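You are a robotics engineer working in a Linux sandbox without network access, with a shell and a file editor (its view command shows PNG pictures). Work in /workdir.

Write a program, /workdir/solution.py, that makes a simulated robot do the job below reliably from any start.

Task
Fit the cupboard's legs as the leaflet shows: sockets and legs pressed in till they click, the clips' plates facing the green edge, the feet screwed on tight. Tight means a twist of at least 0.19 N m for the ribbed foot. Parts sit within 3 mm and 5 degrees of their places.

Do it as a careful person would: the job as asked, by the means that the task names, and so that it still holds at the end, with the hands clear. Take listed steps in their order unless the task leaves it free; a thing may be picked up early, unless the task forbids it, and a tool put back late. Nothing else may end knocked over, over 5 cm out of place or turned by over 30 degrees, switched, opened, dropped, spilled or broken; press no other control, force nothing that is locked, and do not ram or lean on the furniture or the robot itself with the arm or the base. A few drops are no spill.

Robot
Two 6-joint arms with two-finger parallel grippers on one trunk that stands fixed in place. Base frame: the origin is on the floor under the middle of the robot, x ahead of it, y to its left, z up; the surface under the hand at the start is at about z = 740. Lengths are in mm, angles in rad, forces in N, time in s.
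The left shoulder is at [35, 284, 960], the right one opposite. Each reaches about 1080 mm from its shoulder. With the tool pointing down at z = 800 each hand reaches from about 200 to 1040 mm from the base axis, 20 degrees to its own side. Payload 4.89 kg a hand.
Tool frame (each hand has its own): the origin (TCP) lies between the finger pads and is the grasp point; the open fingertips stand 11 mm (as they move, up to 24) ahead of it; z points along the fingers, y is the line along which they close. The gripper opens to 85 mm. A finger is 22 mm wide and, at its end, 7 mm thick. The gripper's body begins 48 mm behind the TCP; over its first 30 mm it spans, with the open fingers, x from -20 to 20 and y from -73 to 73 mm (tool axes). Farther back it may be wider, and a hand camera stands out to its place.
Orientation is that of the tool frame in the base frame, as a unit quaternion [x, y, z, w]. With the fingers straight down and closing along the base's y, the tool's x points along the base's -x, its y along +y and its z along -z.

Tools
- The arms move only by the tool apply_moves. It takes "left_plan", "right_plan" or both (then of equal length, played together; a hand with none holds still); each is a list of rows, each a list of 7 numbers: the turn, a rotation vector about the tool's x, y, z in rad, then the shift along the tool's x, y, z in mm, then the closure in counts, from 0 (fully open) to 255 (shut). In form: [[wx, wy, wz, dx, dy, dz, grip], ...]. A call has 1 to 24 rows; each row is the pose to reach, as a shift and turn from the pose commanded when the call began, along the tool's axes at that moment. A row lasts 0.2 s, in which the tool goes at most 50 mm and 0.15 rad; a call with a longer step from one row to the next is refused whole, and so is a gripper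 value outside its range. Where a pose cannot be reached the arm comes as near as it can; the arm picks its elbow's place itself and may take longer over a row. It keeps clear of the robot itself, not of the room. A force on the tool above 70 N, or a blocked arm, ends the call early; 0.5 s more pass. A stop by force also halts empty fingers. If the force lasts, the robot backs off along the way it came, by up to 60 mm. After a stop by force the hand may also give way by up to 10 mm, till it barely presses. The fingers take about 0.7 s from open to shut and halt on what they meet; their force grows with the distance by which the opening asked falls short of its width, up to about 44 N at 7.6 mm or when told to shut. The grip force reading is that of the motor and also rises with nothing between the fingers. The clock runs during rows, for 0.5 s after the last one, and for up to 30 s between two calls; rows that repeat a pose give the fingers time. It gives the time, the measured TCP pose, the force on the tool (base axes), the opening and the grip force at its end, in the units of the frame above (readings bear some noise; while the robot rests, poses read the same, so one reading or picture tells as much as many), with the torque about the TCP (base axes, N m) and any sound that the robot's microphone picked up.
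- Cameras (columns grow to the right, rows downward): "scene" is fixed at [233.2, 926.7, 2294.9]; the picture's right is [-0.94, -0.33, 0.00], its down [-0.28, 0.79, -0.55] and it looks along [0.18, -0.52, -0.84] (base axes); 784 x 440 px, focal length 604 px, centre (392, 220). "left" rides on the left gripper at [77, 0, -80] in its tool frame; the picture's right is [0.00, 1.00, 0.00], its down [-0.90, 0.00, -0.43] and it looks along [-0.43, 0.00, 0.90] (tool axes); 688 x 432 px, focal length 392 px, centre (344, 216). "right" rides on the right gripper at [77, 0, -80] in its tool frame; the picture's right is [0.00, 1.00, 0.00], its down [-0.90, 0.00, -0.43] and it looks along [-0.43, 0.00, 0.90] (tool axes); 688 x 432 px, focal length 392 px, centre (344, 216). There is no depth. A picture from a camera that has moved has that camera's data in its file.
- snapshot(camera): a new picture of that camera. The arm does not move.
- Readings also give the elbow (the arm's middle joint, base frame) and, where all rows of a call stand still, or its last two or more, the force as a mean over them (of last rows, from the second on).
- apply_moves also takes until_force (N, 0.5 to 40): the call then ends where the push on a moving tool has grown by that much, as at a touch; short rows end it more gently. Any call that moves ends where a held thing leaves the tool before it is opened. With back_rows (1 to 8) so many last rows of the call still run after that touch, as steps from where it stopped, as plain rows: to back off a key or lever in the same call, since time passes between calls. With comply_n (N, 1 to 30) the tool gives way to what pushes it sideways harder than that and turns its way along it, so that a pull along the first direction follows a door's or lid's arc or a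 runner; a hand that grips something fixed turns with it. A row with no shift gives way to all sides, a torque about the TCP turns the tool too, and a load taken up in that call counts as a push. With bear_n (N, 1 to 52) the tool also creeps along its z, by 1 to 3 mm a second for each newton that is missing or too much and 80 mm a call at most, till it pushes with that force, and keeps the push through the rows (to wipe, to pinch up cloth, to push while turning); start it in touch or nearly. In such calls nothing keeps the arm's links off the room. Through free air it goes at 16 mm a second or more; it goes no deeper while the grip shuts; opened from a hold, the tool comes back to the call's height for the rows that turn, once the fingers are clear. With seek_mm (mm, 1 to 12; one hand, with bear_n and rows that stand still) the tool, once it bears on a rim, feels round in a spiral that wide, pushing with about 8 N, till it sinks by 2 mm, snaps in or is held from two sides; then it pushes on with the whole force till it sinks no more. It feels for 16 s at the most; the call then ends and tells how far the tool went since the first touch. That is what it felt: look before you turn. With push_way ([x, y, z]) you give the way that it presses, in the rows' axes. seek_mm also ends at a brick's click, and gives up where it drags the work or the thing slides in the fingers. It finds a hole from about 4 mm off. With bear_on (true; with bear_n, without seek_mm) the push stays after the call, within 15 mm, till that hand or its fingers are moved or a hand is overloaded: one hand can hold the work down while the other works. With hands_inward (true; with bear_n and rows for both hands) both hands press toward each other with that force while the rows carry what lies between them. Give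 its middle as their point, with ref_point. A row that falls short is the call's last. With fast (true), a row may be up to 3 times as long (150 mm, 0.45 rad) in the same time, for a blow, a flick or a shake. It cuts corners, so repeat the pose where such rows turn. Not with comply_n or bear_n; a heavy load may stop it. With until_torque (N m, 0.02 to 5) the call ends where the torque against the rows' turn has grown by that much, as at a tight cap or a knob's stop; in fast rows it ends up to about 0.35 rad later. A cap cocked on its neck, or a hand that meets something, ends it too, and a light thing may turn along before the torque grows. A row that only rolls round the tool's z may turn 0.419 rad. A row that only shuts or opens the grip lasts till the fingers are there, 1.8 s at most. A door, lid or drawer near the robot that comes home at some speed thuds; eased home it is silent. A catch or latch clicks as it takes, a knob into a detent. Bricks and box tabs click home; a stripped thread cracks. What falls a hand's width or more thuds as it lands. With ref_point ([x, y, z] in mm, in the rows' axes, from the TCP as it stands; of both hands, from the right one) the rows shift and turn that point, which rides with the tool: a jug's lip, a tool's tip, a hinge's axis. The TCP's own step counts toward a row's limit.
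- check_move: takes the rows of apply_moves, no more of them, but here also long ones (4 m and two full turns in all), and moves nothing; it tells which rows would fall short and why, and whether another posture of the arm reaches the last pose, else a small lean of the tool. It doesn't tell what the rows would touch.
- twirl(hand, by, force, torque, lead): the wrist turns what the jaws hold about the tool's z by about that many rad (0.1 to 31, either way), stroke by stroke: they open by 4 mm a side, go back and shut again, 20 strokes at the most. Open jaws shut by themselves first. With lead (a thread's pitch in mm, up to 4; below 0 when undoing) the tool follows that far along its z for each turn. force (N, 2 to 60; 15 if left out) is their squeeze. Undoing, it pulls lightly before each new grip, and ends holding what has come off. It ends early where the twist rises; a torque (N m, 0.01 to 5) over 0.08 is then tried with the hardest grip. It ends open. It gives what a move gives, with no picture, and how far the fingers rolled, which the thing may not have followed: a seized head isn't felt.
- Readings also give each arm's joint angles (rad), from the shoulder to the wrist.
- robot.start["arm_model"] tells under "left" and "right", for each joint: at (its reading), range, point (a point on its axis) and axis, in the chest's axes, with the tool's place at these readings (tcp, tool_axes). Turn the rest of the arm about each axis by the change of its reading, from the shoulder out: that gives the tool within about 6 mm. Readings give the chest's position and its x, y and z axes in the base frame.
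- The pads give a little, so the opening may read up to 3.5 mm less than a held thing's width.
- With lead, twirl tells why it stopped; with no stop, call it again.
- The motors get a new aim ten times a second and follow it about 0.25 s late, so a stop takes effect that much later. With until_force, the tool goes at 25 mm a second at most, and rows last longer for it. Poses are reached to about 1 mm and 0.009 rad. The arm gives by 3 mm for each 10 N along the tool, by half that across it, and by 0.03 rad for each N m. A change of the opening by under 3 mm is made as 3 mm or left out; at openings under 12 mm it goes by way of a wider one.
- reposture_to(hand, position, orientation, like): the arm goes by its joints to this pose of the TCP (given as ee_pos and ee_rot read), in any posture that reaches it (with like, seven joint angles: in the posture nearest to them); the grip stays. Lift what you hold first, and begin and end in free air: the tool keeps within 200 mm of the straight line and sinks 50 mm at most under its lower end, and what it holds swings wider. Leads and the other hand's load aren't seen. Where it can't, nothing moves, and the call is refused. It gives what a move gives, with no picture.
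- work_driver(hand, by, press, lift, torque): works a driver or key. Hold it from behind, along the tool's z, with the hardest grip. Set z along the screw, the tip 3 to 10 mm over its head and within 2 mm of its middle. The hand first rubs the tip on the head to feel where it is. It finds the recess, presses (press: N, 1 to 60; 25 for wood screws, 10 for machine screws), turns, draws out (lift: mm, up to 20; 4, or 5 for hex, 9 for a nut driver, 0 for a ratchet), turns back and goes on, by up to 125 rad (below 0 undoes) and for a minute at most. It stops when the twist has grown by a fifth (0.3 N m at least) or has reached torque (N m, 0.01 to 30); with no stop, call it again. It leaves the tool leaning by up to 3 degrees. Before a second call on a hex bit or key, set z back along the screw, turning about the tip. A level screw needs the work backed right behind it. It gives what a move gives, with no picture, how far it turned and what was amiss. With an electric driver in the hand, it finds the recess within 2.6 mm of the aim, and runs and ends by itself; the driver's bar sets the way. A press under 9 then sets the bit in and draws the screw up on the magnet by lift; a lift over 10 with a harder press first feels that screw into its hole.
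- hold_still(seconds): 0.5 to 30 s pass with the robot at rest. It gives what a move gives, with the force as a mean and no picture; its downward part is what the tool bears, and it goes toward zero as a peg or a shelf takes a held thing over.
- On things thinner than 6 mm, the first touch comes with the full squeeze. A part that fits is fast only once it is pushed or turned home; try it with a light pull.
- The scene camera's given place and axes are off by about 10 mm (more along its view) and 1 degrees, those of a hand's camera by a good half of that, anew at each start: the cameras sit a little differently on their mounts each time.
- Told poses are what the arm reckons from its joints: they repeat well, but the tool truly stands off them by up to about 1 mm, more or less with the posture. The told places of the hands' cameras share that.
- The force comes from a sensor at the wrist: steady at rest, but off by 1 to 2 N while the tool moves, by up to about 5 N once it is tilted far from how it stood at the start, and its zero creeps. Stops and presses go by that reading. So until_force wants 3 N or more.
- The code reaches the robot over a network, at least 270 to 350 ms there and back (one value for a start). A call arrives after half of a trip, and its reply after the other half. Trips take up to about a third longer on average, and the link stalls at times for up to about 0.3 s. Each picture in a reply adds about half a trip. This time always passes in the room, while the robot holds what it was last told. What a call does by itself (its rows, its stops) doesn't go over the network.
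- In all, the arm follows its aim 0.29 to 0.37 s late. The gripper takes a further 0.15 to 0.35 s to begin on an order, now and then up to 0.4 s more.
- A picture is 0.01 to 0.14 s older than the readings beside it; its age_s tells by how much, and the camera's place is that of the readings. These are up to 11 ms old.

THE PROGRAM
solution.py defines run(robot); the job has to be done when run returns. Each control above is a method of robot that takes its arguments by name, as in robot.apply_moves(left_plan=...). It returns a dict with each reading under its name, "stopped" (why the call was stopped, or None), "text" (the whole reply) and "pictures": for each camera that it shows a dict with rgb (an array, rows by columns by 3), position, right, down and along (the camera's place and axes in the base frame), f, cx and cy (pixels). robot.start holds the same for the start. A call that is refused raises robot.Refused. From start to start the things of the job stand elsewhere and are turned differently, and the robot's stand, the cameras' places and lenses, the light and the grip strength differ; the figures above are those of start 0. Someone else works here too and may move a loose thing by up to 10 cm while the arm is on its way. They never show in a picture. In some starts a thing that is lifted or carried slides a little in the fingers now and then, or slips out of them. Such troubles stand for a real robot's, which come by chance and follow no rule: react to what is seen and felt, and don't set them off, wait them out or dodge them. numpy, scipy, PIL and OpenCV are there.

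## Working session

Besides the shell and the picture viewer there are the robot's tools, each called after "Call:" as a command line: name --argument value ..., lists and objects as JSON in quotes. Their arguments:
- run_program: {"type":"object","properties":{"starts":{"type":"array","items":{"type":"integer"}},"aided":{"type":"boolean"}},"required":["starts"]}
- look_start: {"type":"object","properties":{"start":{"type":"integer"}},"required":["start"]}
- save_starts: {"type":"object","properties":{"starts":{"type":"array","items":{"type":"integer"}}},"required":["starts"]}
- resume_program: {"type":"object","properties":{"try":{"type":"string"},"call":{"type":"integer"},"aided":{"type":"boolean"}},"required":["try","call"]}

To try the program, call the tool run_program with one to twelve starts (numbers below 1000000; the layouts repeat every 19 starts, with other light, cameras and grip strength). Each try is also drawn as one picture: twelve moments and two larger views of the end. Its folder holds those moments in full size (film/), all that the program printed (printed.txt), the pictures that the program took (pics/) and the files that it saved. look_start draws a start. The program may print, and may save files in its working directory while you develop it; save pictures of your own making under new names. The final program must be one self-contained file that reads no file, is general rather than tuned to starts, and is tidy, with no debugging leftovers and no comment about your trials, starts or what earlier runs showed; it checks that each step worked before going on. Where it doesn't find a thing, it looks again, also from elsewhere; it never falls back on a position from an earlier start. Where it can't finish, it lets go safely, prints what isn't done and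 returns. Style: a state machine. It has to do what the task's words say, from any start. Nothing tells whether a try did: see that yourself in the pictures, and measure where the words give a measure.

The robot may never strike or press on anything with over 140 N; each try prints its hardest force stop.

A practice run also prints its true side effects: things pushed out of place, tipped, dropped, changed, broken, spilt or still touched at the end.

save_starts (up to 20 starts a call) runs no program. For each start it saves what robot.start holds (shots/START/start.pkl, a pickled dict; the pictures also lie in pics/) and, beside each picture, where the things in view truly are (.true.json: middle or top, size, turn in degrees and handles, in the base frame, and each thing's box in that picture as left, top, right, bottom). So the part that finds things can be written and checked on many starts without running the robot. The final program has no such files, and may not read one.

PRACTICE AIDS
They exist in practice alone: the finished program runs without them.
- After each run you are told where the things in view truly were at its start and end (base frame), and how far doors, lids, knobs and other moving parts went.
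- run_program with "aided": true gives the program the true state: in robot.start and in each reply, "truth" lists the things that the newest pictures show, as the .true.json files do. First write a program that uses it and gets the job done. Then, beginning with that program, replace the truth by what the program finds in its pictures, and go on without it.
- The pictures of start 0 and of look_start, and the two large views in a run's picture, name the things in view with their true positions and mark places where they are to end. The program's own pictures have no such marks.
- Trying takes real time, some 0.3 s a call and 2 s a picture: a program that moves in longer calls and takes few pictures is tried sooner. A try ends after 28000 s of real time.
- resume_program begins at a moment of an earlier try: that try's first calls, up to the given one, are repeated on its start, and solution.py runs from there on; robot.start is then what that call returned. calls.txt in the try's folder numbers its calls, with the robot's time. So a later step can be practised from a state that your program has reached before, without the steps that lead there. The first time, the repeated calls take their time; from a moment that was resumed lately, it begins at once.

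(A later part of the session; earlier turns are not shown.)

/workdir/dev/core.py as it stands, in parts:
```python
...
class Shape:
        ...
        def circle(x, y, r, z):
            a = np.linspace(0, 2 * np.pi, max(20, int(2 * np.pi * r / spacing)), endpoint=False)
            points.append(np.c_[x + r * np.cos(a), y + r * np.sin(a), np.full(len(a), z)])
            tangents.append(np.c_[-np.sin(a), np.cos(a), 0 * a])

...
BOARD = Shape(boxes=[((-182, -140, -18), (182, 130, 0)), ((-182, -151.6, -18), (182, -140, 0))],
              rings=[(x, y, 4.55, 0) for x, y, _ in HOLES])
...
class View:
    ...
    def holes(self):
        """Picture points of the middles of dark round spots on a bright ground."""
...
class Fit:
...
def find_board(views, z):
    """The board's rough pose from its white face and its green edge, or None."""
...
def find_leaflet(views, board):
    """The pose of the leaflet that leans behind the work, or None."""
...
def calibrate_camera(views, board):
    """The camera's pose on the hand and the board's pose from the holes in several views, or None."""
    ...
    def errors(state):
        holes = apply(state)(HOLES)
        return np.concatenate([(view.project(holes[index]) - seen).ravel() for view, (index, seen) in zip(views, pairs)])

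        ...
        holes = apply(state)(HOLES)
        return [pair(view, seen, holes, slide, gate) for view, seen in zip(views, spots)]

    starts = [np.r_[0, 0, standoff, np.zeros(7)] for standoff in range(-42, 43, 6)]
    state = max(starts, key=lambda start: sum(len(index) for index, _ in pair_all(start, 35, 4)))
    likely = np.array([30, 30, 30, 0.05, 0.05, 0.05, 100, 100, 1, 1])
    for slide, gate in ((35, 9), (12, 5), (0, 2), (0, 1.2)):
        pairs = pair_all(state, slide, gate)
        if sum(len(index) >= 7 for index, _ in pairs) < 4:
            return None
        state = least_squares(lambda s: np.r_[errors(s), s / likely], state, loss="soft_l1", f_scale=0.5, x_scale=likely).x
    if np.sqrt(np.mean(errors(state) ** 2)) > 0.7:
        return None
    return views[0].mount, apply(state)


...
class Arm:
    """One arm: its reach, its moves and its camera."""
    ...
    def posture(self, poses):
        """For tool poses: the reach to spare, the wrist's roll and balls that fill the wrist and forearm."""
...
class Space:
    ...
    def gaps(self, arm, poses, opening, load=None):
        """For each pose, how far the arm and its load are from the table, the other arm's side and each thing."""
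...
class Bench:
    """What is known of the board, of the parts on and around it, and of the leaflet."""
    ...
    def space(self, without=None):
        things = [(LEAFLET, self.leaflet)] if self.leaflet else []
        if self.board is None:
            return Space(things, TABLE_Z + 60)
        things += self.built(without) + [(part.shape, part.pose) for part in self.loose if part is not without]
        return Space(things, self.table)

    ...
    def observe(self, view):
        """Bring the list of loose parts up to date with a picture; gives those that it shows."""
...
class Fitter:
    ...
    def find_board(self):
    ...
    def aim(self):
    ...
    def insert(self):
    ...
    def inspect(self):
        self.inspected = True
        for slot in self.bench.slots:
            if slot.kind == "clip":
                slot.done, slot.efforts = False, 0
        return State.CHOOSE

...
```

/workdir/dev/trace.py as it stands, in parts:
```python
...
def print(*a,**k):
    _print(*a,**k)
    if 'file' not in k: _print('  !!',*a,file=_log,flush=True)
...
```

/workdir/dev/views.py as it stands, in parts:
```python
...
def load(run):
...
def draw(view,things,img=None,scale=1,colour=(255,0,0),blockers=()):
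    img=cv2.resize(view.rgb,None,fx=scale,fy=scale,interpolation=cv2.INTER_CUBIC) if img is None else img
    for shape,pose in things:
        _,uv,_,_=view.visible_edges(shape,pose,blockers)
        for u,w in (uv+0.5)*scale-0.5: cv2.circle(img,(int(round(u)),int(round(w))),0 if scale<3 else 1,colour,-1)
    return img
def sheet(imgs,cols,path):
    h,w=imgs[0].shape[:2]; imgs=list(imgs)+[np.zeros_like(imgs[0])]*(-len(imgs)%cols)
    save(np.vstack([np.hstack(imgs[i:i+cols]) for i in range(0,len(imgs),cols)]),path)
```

```bash
cd /workdir && grep -n -B12 -A12 "no free way" runs/020_start22/trace.txt | cut -c1-190 | head -40;  grep -n -B14 -A10 -m1 "not where" runs/020_start22/trace.txt | cut -c1-190
```

```text
141-       apply_moves [771.5 -81.6 898. ] F [ 0.  -0.9  0.8] tw -0.01 gap 0.0 []
142-       apply_moves [771.8 -81.4 897.9] F [-0.6 -0.8  8.7] tw -0.01 gap 0.0 []
143-       apply_moves [771.7 -81.3 897.7] F [-1.7 -1.1 18.2] tw -0.01 gap 0.0 []
144-       apply_moves [772.2 -81.2 897.5] F [-3.3 -1.7 26.9] tw -0.02 gap 0.0 []
145-       apply_moves [771.5 -81.5 896.5] F [-2.9 -3.4 33.5] tw -0.02 gap 0.0 ['heard: snap']
146-[366s #151] CHECK right
147-       look 36 miss [0.6 0.7 0.1]
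148-       board True [-0.4  0.3  0. ] -0.03
149-       slot leg [130.  80.] [ 0.2  0.2 -0.2] yaw -0.0 ax [ -0.6  -0.5 100. ]  | truth grey leg [770.0, -81.0, 818.0] yaw -165.0 tilt 0
150-[370s #153] CHOOSE right
151-     leg lying [881.   95.1 756.5] left lean 42 open 54 cost 6.2 cpu 0.3
152-[370s #153] APPROACH right
153:  !! approach: no free way for the left arm
154-[378s #155] RECOVER left
155-[382s #157] SEARCH left
156-       look 37 miss [-1.4 -1.3  0.5]
157-     [('foot', 'u', [512.0, 307.0], 1.82), ('foot', 'u', [850.0, 393.0], 1.74), ('foot', 'u', [698.0, -356.0], 1.89), ('foot', 'u', [793.0, -325.0], 1.82), ('leg', 'l', [995.0, -175.0], 
158-[389s #160] CHOOSE left
159-     leg lying [879.9  95.1 757.6] left lean 42 open 54 cost 6.2 cpu 0.3
160-[389s #160] APPROACH left
161-       look 38 miss [ 1.1 -0.4  0.9]
162-[402s #164] GRASP left
163-       apply_moves [872.4  79.8 772.9] F [ 0.1 -1.8  0.1] tw 0.12 gap 54.4 []
164-[412s #167] CARRY left
165-[417s #168] AIM left
185-     leg lying [ 995.2 -175.5  756.5] right lean 21 open 54 cost 3.3 cpu 0.1
186-[450s #185] APPROACH left
187-       look 42 miss [-0.3 -0.4  1.3]
188-[464s #190] GRASP right
189-       apply_moves [ 989.  -177.8  773.6] F [-0.4 -1.2  0.5] tw 0.02 gap 54.0 []
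190-[474s #193] CARRY right
191-[480s #194] PUT_DOWN right
192-       look 43 miss [-0.1  0.   0.3]
193-       held leg shift [-4.2 -0.1 -1.5] turn [-0.1 -0.   0. ] score 0.60 firm (0.67) [639.8  52.7 819.5]  | truth grey leg [635.0, 50.0, 820.0] yaw 118.0 tilt 90
194-       apply_moves [633.3  49.5 792.2] F [ 0.3 -0.9  0.8] tw -0.04 gap 33.6 []
195-[488s #199] CHOOSE right
196-     leg lying [635.9  50.5 774.5] right lean 52 open 54 cost 3.3 cpu 0.2
197-[488s #199] APPROACH right
198-       look 44 miss [ 0.5 -0.1 -0.4]
199:  !! a leg is not where it was
200-[493s #202] SEARCH right
201-       look 45 miss [ 0.1 -0.  -0. ]
202-     [('foot', 'u', [512.0, 307.0], 1.82), ('foot', 'u', [850.0, 393.0], 1.74), ('foot', 'u', [698.0, -356.0], 1.89), ('foot', 'u', [793.0, -325.0], 1.82), ('clip', 'u', [749.0, 310.0], 
203-[500s #205] CHOOSE right
204-     leg lying [631.3  49.  774.4] right lean 52 open 54 cost 3.3 cpu 0.2
205-[500s #205] APPROACH right
206-       look 46 miss [ 0.  -0.3  0.1]
207-  !! a leg is not where it was
208-[507s #208] SEARCH right
209-       look 47 miss [ 0.1 -0.1 -0.3]
```

```bash
cd /workdir && cat > /tmp/a.py <<'EOF'
import sys; sys.path.insert(0,'/workdir/dev')
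from views import *
A=load('020_start20'); B=load('020_start22')
imgs=[]
for v in (A[46],A[60],A[67],B[44],B[43],A[74]):
    imgs.append(v.rgb)
sheet(imgs,2,'/tmp/a.png')
EOF
python3 /tmp/a.py
```

```text
(no output)
```

View /tmp/a.png

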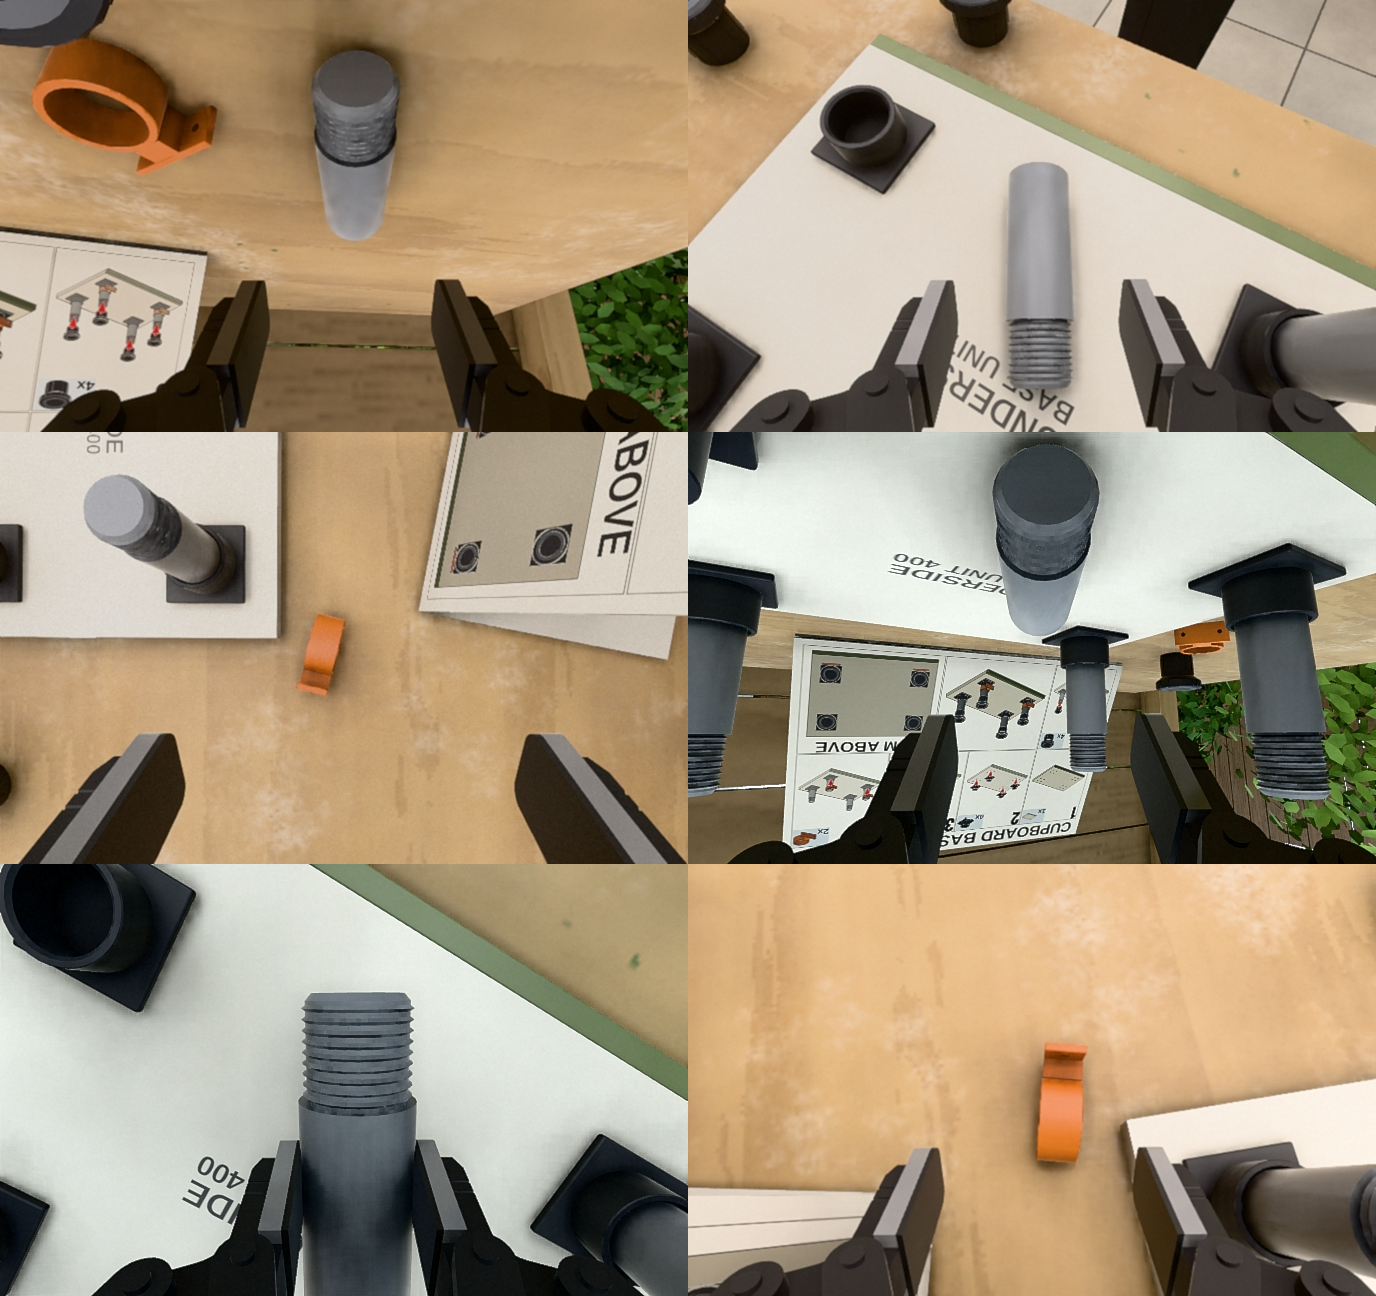

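```bash
cd /workdir && cat > /tmp/a.py <<'EOF'
import sys; sys.path.insert(0,'/workdir/dev')
from views import *
import core,inspect
V=load('020_start20')[:8]
src=inspect.getsource(core.calibrate_camera).replace("        if sum(len(index) >= 7","        print([len(i) for i,_ in pairs],state)\n        if sum(len(index) >= 7").replace("    if np.sqrt(","    print(state,np.sqrt(np.mean(errors(state)**2)))\n    if np.sqrt(")
exec(src,core.__dict__)
b=find_board(V[:4],758); print(b.p,np.degrees(b.yaw))
imgs=[]
for v in V:
    img=draw(v,[(BOARD,b)])
    for u in v.holes(): cv2.circle(img,tuple(int(x) for x in u),3,(0,255,0),1)
    imgs.append(cv2.resize(img,None,fx=.6,fy=.6,interpolation=cv2.INTER_AREA))
sheet(imgs,3,'/tmp/a.png')
print(core.calibrate_camera(V,b))
V=load('020_start21')
class R: start=pickle.load(open('/workdir/shots/21/start.pkl','rb'))
a=Arm(R,'left'); a.aim=V[7].tool
B=Bench(); b=find_board(V[:4],758); a.mount,B.board=calibrate_camera(V,b); B.leaflet=find_leaflet(V,B.board)
for v in V: B.observe(v)
S=B.space(); print(a.aim.p,a.posture([a.aim,a.rest_pose])[:2],S.gaps(a,[a.aim,a.rest_pose],85)[:,:4])
EOF
python3 /tmp/a.py
```

```text
[648.   55.8 758. ] -92.2918311805233
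[7, 4, 4, 4, 6, 5, 5, 5] [  0.   0. -18.   0.   0.   0.   0.   0.   0.   0.]
None
[ 714.02 -118.03  906.26] (array([61.21, 95.54]), array([-1.65, -0.29])) [[40. 40. 40. 40.]
 [40. 40. 40. 40.]]
```

View /tmp/a.png

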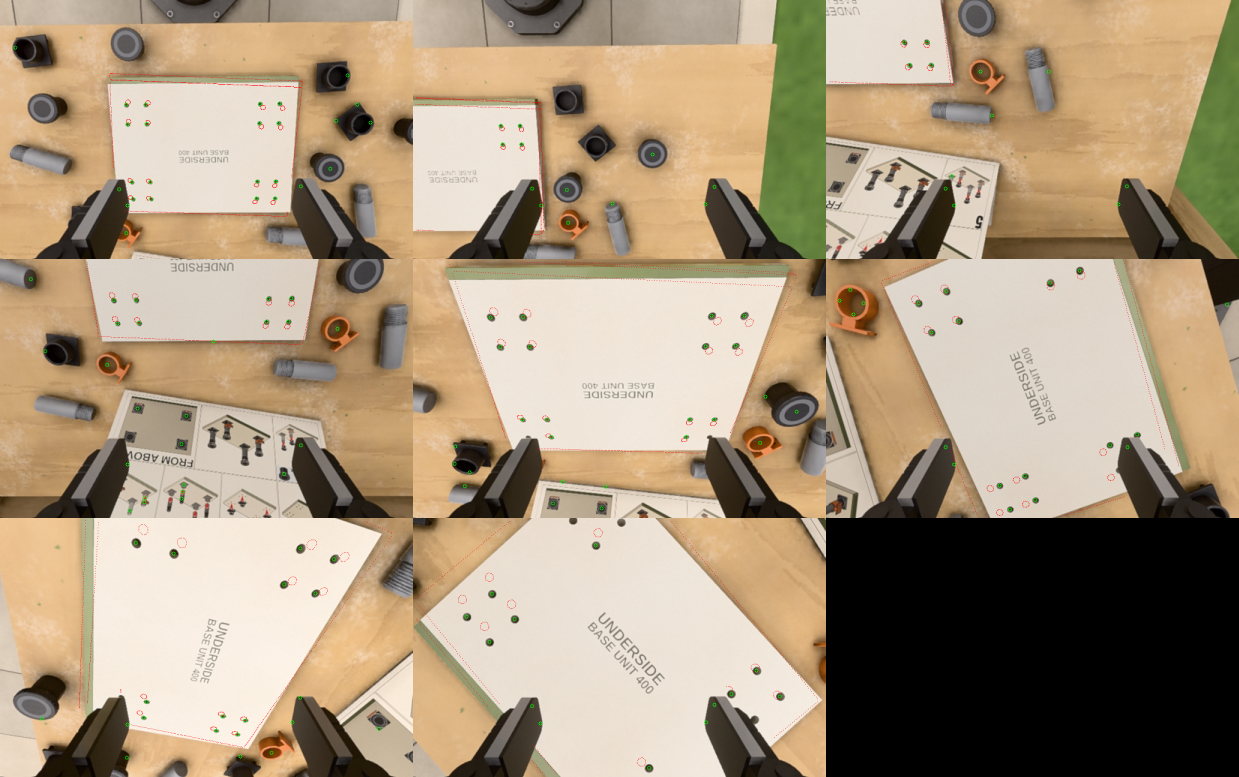

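```bash
cd /workdir && grep -h "held \|stopped" runs/020_start2[023]/trace.txt | cut -c1-175 | sed 's/^ *//' | awk '{print}' | head -60; grep -B3 -A8 "clip stopped" runs/020_start20/trace.txt | cut -c1-170 | grep apply; grep -A3 "TIGHTEN\|SCREW" runs/020_start23/trace.txt | grep "twirl\|apply" | cut -c1-130
```

```text
held socket shift [-1.5 -0.2  1.5] turn [-0.   0.2  0.7] score 0.63 firm (0.58) [723.4 -81.  814.4]  | truth leg socket [722.0, -80.0, 816.0] yaw 180.0 tilt 1
held socket shift [-1.  -0.2 -0.3] turn [0.5 0.1 0.2] score 0.54 firm (0.56) [562.8 -81.3 816.9]  | truth leg socket [562.0, -80.0, 817.0] yaw 180.0 tilt 0
held socket shift [-1.2 -0.2  0.6] turn [0.3 0.1 0.7] score 0.62 firm (0.64) [723.7 178.8 815.7]  | truth leg socket [722.0, 179.0, 817.0] yaw 1.0 tilt 0
held socket shift [-1.  -0.2  0.5] turn [ 0.7 -0.   0.5] score 0.65 firm (0.74) [562.9 178.6 816.7]  | truth leg socket [561.0, 178.0, 817.0] yaw -90.0 tilt 0
held leg shift [-1.1 -0.2  1.2] turn [ 0.4 -0.  -0. ] score 0.76 firm (0.69) [723.8 179.7 863.8]  | truth grey leg [721.0, 180.0, 863.0] yaw 165.0 tilt 0
held leg shift [ 0.2 -0.  -0.3] turn [-0.2 -2.6 -0.1] score 0.85 SWUNG [720.2 -79.5 862. ]  | truth grey leg [721.0, -78.0, 861.0] yaw -165.0 tilt 0
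held leg shift [-0.5 -0.1 -0.5] turn [ 0.1 -0.1 -0. ] score 0.72 firm (0.73) [561.9 178.6 863.2]  | truth grey leg [561.0, 178.0, 863.0] yaw -30.0 tilt 0
held leg shift [-0.1 -0.1 -0. ] turn [ 0.1 -0.  -0. ] score 0.71 firm (0.72) [586.2  51.1 820.2]  | truth grey leg [586.0, 52.0, 820.0] yaw 122.0 tilt 90
held leg shift [-1.6 -0.1 -1.6] turn [-0.1  0.  -0. ] score 0.87 firm (0.89) [561.6 -78.7 865. ]  | truth grey leg [560.0, -79.0, 863.0] yaw 140.0 tilt 0
apply_moves [ 818.9 -141.6  925.6] F [-1.  -1.3 -0.9] tw -0.07 gap 0.0 ['stopped in row 5 (right hand): the held thing left the tool; the commanded pose is now the']
!! carry: the right arm did not get where it was sent (stopped in row 5 (right hand): the held thing left the tool; the commanded pose is now the measured one)
held clip shift [-0.1 -0.1 -0.5] turn [-0.1  0.1 -0.1] score 0.88 firm (0.83) [555.  180.8 908.4]  | truth orange plinth clip [554.0, 180.0, 908.0] yaw -90.0 tilt 1
!! the clip stopped 56 mm short of its place
held clip shift [ 0. -0.  0.] turn [-0.  0. -0.] score 0.87 firm (0.85) [556.9 180.8 908.8]  | truth orange plinth clip [556.0, 180.0, 908.0] yaw -90.0 tilt 0
held socket shift [-0.4 -0.3  0.2] turn [0.4 0.1 0.4] score 0.54 firm (0.59) [612.5 -79.3 815.2]  | truth leg socket [611.0, -79.0, 816.0] yaw 90.0 tilt 0
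held socket shift [-0.9 -0.1 -0.1] turn [-0.1 -0.2  0. ] score 0.52 firm (0.53) [613.2 179.6 816.1]  | truth leg socket [612.0, 180.0, 817.0] yaw 90.0 tilt 0
held socket shift [-0.7 -0.2 -0. ] turn [-0.1 -0.1  0.5] score 0.60 firm (0.60) [773.5 -80.1 815.7]  | truth leg socket [772.0, -80.0, 816.0] yaw 90.0 tilt 0
held socket shift [-0.4 -0.1 -0.1] turn [-0.1 -0.1  0.3] score 0.48 firm (0.50) [772.7 178.6 816.9]  | truth leg socket [772.0, 178.0, 816.0] yaw -180.0 tilt 0
held leg shift [-0.7  0.  -0.2] turn [-0.3  0.  -0. ] score 0.74 firm (0.74) [773.5 180.5 864.8]  | truth grey leg [774.0, 180.0, 863.0] yaw 165.0 tilt 0
held leg shift [-0.7 -0.4 -2.7] turn [ 0.  -3.6  0. ] score 0.94 SWUNG [768.7 -80.4 863.6]  | truth grey leg [770.0, -79.0, 862.0] yaw -164.0 tilt 0
held leg shift [-1.8 -0.1  1. ] turn [-0.4 -0.   0. ] score 0.80 firm (0.84) [614.4 179.  864.2]  | truth grey leg [613.0, 179.0, 863.0] yaw 150.0 tilt 0
held leg shift [-4.2 -0.1 -1.5] turn [-0.1 -0.   0. ] score 0.60 firm (0.67) [639.8  52.7 819.5]  | truth grey leg [635.0, 50.0, 820.0] yaw 118.0 tilt 90
held socket shift [-0.   0.4 -0.6] turn [-0.2  0.1 -0.2] score 0.55 firm (0.59) [ 771.8 -129.3  817.1]  | truth leg socket [772.0, -130.0, 817.0] yaw -90.0 tilt 0
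held socket shift [ 0.5  0.4 -0.1] turn [ 0.  -0.3 -0. ] score 0.50 firm (0.57) [613.1 130.5 816.6]  | truth leg socket [613.0, 129.0, 817.0] yaw 180.0 tilt 0
apply_moves [612.8 130.3 842.9] F [ 0.1 -0.2 -0.3] tw -0.01 gap 29.4 ['stopped in row 3 (right hand): the held thing left the tool; the commanded pose is now the']
held socket shift [ 0.2  0.4 -0.2] turn [-0.1 -0.2  0.1] score 0.54 firm (0.55) [ 612.8 -129.2  816.5]  | truth leg socket [612.0, -130.0, 817.0] yaw 180.0 tilt 0
held socket shift [0.  0.1 0.3] turn [ 0.5 -0.   0.1] score 0.64 firm (0.54) [772.5 130.3 817.3]  | truth leg socket [773.0, 130.0, 817.0] yaw 0.0 tilt 0
held leg shift [-2.1  0.7  1.1] turn [-0.3 -0.   0. ] score 0.89 firm (0.91) [ 772.6 -127.5  863.8]  | truth grey leg [771.0, -129.0, 864.0] yaw -166.0 tilt 0
held leg shift [-1.9  0.3  1.2] turn [-0.2 -0.   0. ] score 0.85 firm (0.85) [ 613.  -128.9  864. ]  | truth grey leg [615.0, -129.0, 863.0] yaw -165.0 tilt 3
held leg shift [0.3 0.1 3.3] turn [-0.4 -0.   0. ] score 0.79 firm (0.78) [774.7 129.8 861.9]  | truth grey leg [774.0, 130.0, 861.0] yaw 13.0 tilt 0
held leg shift [-0.6  0.1  0.5] turn [-0.1 -0.   0. ] score 0.74 firm (0.75) [636.4  -0.1 820.1]  | truth grey leg [637.0, -1.0, 819.0] yaw -143.0 tilt 90
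held leg shift [5.2 0.4 9. ] turn [ 0.1 -0.1 -0. ] score 0.83 firm (0.91) [612.5 131.6 851.2]  | truth grey leg [611.0, 130.0, 849.0] yaw -140.0 tilt 3
held leg shift [ 0. -0. -0.] turn [ 0.1 -0.  -0. ] score 0.83 firm (0.89) [612.  130.2 862.5]  | truth grey leg [611.0, 129.0, 860.0] yaw -140.0 tilt 3
held clip shift [0.2 0.3 0.2] turn [0.  0.  0.3] score 0.95 firm (0.95) [604.9 131.2 908.4]  | truth orange plinth clip [604.0, 131.0, 908.0] yaw -90.0 tilt 0
held clip shift [-0.1  0.3  1.1] turn [-0.2  0.2  1. ] score 0.93 firm (0.94) [ 604.1 -129.2  907.5]  | truth orange plinth clip [604.0, -130.0, 908.0] yaw -89.0 tilt 0
held foot shift [-0.2  0.4  0.4] turn [-0.  -0.1  0. ] score 0.96 firm (0.96) [ 772.2 -129.4  935.9]  | truth ribbed foot [771.0, -130.0, 936.0] yaw 64.0 tilt 0
twirl [ 770.2 -130.   896.5] F [ 0.1 -0.3 -0.1] tw 0.01 gap 68.5 ['fingers rolled: 5.48', 'stopped: the twist at the wrist rose to the torque asked for']
held foot shift [-0.3  0.1 -0.4] turn [-0.1 -0.1  0. ] score 0.91 firm (0.91) [771.9 129.7 936.6]  | truth ribbed foot [772.0, 129.0, 936.0] yaw -90.0 tilt 0
twirl [771.  130.2 897.6] F [ 0.1 -0.7 -0.8] tw -0.03 gap 68.8 ['fingers rolled: 6.301', 'stopped: the twist at the wrist rose to the torque asked for']
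held foot shift [-0.3  0.4  0.2] turn [ 0.  -0.2 -0. ] score 0.97 firm (0.96) [ 610.5 -128.4  936.2]  | truth ribbed foot [610.0, -129.0, 937.0] yaw -81.0 tilt 1
twirl [ 611.  -129.8  896.9] F [-0.8 -0.5 -0.3] tw 0.02 gap 68.8 ['fingers rolled: 6.318', 'stopped: the twist at the wrist rose to the torque asked for']
held foot shift [-0.9  0.1 -0.2] turn [-0.1 -0.1  0. ] score 0.78 firm (0.87) [612.4 131.5 937.8]  | truth ribbed foot [613.0, 131.0, 937.0] yaw -61.0 tilt 0
twirl [611.5 130.4 898. ] F [-0.1 -0.7 -0.7] tw -0.03 gap 69.1 ['fingers rolled: 6.301', 'stopped: the twist at the wrist rose to the torque asked for']
       apply_moves [552.1 177.9 868. ] F [-0.2 -0.2  1.1] tw 0.03 gap 40.5 []
       apply_moves [551.  177.4 811.7] F [ 0.3 -0.3  1.8] tw 0.04 gap 40.5 []
       apply_moves [ 771.1 -129.7  902.5] F [ 0.3 -0.1  0.6] tw 0.02 gap 73.3 []
       twirl [ 770.6 -129.8  898.1] F [ 0.1 -0.4 -0.3] tw 0.0 gap 68.8 ['fingers rolled: 12.008']
       twirl [ 770.2 -130.   896.5] F [ 0.1 -0.3 -0.1] tw 0.01 gap 68.5 ['fingers rolled: 5.48', 'stopped: the twist at the wrist 
       apply_moves [ 770.6 -130.5  893.5] F [-0.3  0.   0.1] tw 0.01 gap 72.3 []
       apply_moves [ 770.6 -130.4  894. ] F [-0.1  0.   2.9] tw 0.22 gap 55.7 []
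       apply_moves [ 770.5 -130.4  893.9] F [-0.3 -0.2  0.3] tw 0.25 gap 55.7 []
       apply_moves [771.7 129.8 903.3] F [-0.1 -0.2  0.6] tw 0.0 gap 72.0 []
       twirl [771.5 129.8 899.4] F [ 0.2 -0.5 -0.5] tw -0.01 gap 68.8 ['fingers rolled: 12.008']
       twirl [771.  130.2 897.6] F [ 0.1 -0.7 -0.8] tw -0.03 gap 68.8 ['fingers rolled: 6.301', 'stopped: the twist at the wrist r
       apply_moves [772.  129.8 893.5] F [ 0.  -0.3 -0.2] tw -0.01 gap 72.0 []
       apply_moves [772.  129.7 893.8] F [ 0.7 -1.2 -0.6] tw 0.21 gap 55.0 []
       apply_moves [772.  129.7 893.8] F [-0.3 -1.2 -0.1] tw 0.26 gap 55.0 []
       apply_moves [ 611.2 -129.3  902.3] F [-0.1  0.2  0. ] tw 0.02 gap 73.3 []
       twirl [ 610.9 -129.9  898.5] F [-0.1 -0.3  0. ] tw 0.02 gap 68.8 ['fingers rolled: 12.008']
       twirl [ 611.  -129.8  896.9] F [-0.8 -0.5 -0.3] tw 0.02 gap 68.8 ['fingers rolled: 6.318', 'stopped: the twist at the wrist
       apply_moves [ 611.3 -129.7  893.3] F [-0.2  0.2  0.3] tw 0.02 gap 72.0 []
       apply_moves [ 611.3 -129.7  893.6] F [-0.6 -0.1  2.6] tw 0.27 gap 55.0 []
       apply_moves [ 611.3 -129.8  893.6] F [-0.6 -0.6  2.6] tw 0.31 gap 55.0 []
       apply_moves [610.9 131.  903. ] F [-0.5  0.1  0.3] tw -0.03 gap 73.0 []
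       twirl [611.4 129.6 899.2] F [ 0.2 -0.9  0. ] tw -0.04 gap 69.1 ['fingers rolled: 12.008']
       twirl [611.5 130.4 898. ] F [-0.1 -0.7 -0.7] tw -0.03 gap 69.1 ['fingers rolled: 6.301', 'stopped: the twist at the wrist r
       apply_moves [611.7 130.5 894.1] F [ 0.1 -1.  -0.3] tw -0.02 gap 72.3 []
       apply_moves [611.6 130.3 894.5] F [-0.8 -0.5  0.5] tw 0.2 gap 55.7 []
       apply_moves [611.6 130.3 894.4] F [-0.5  0.  -0.5] tw 0.25 gap 55.7 []
```

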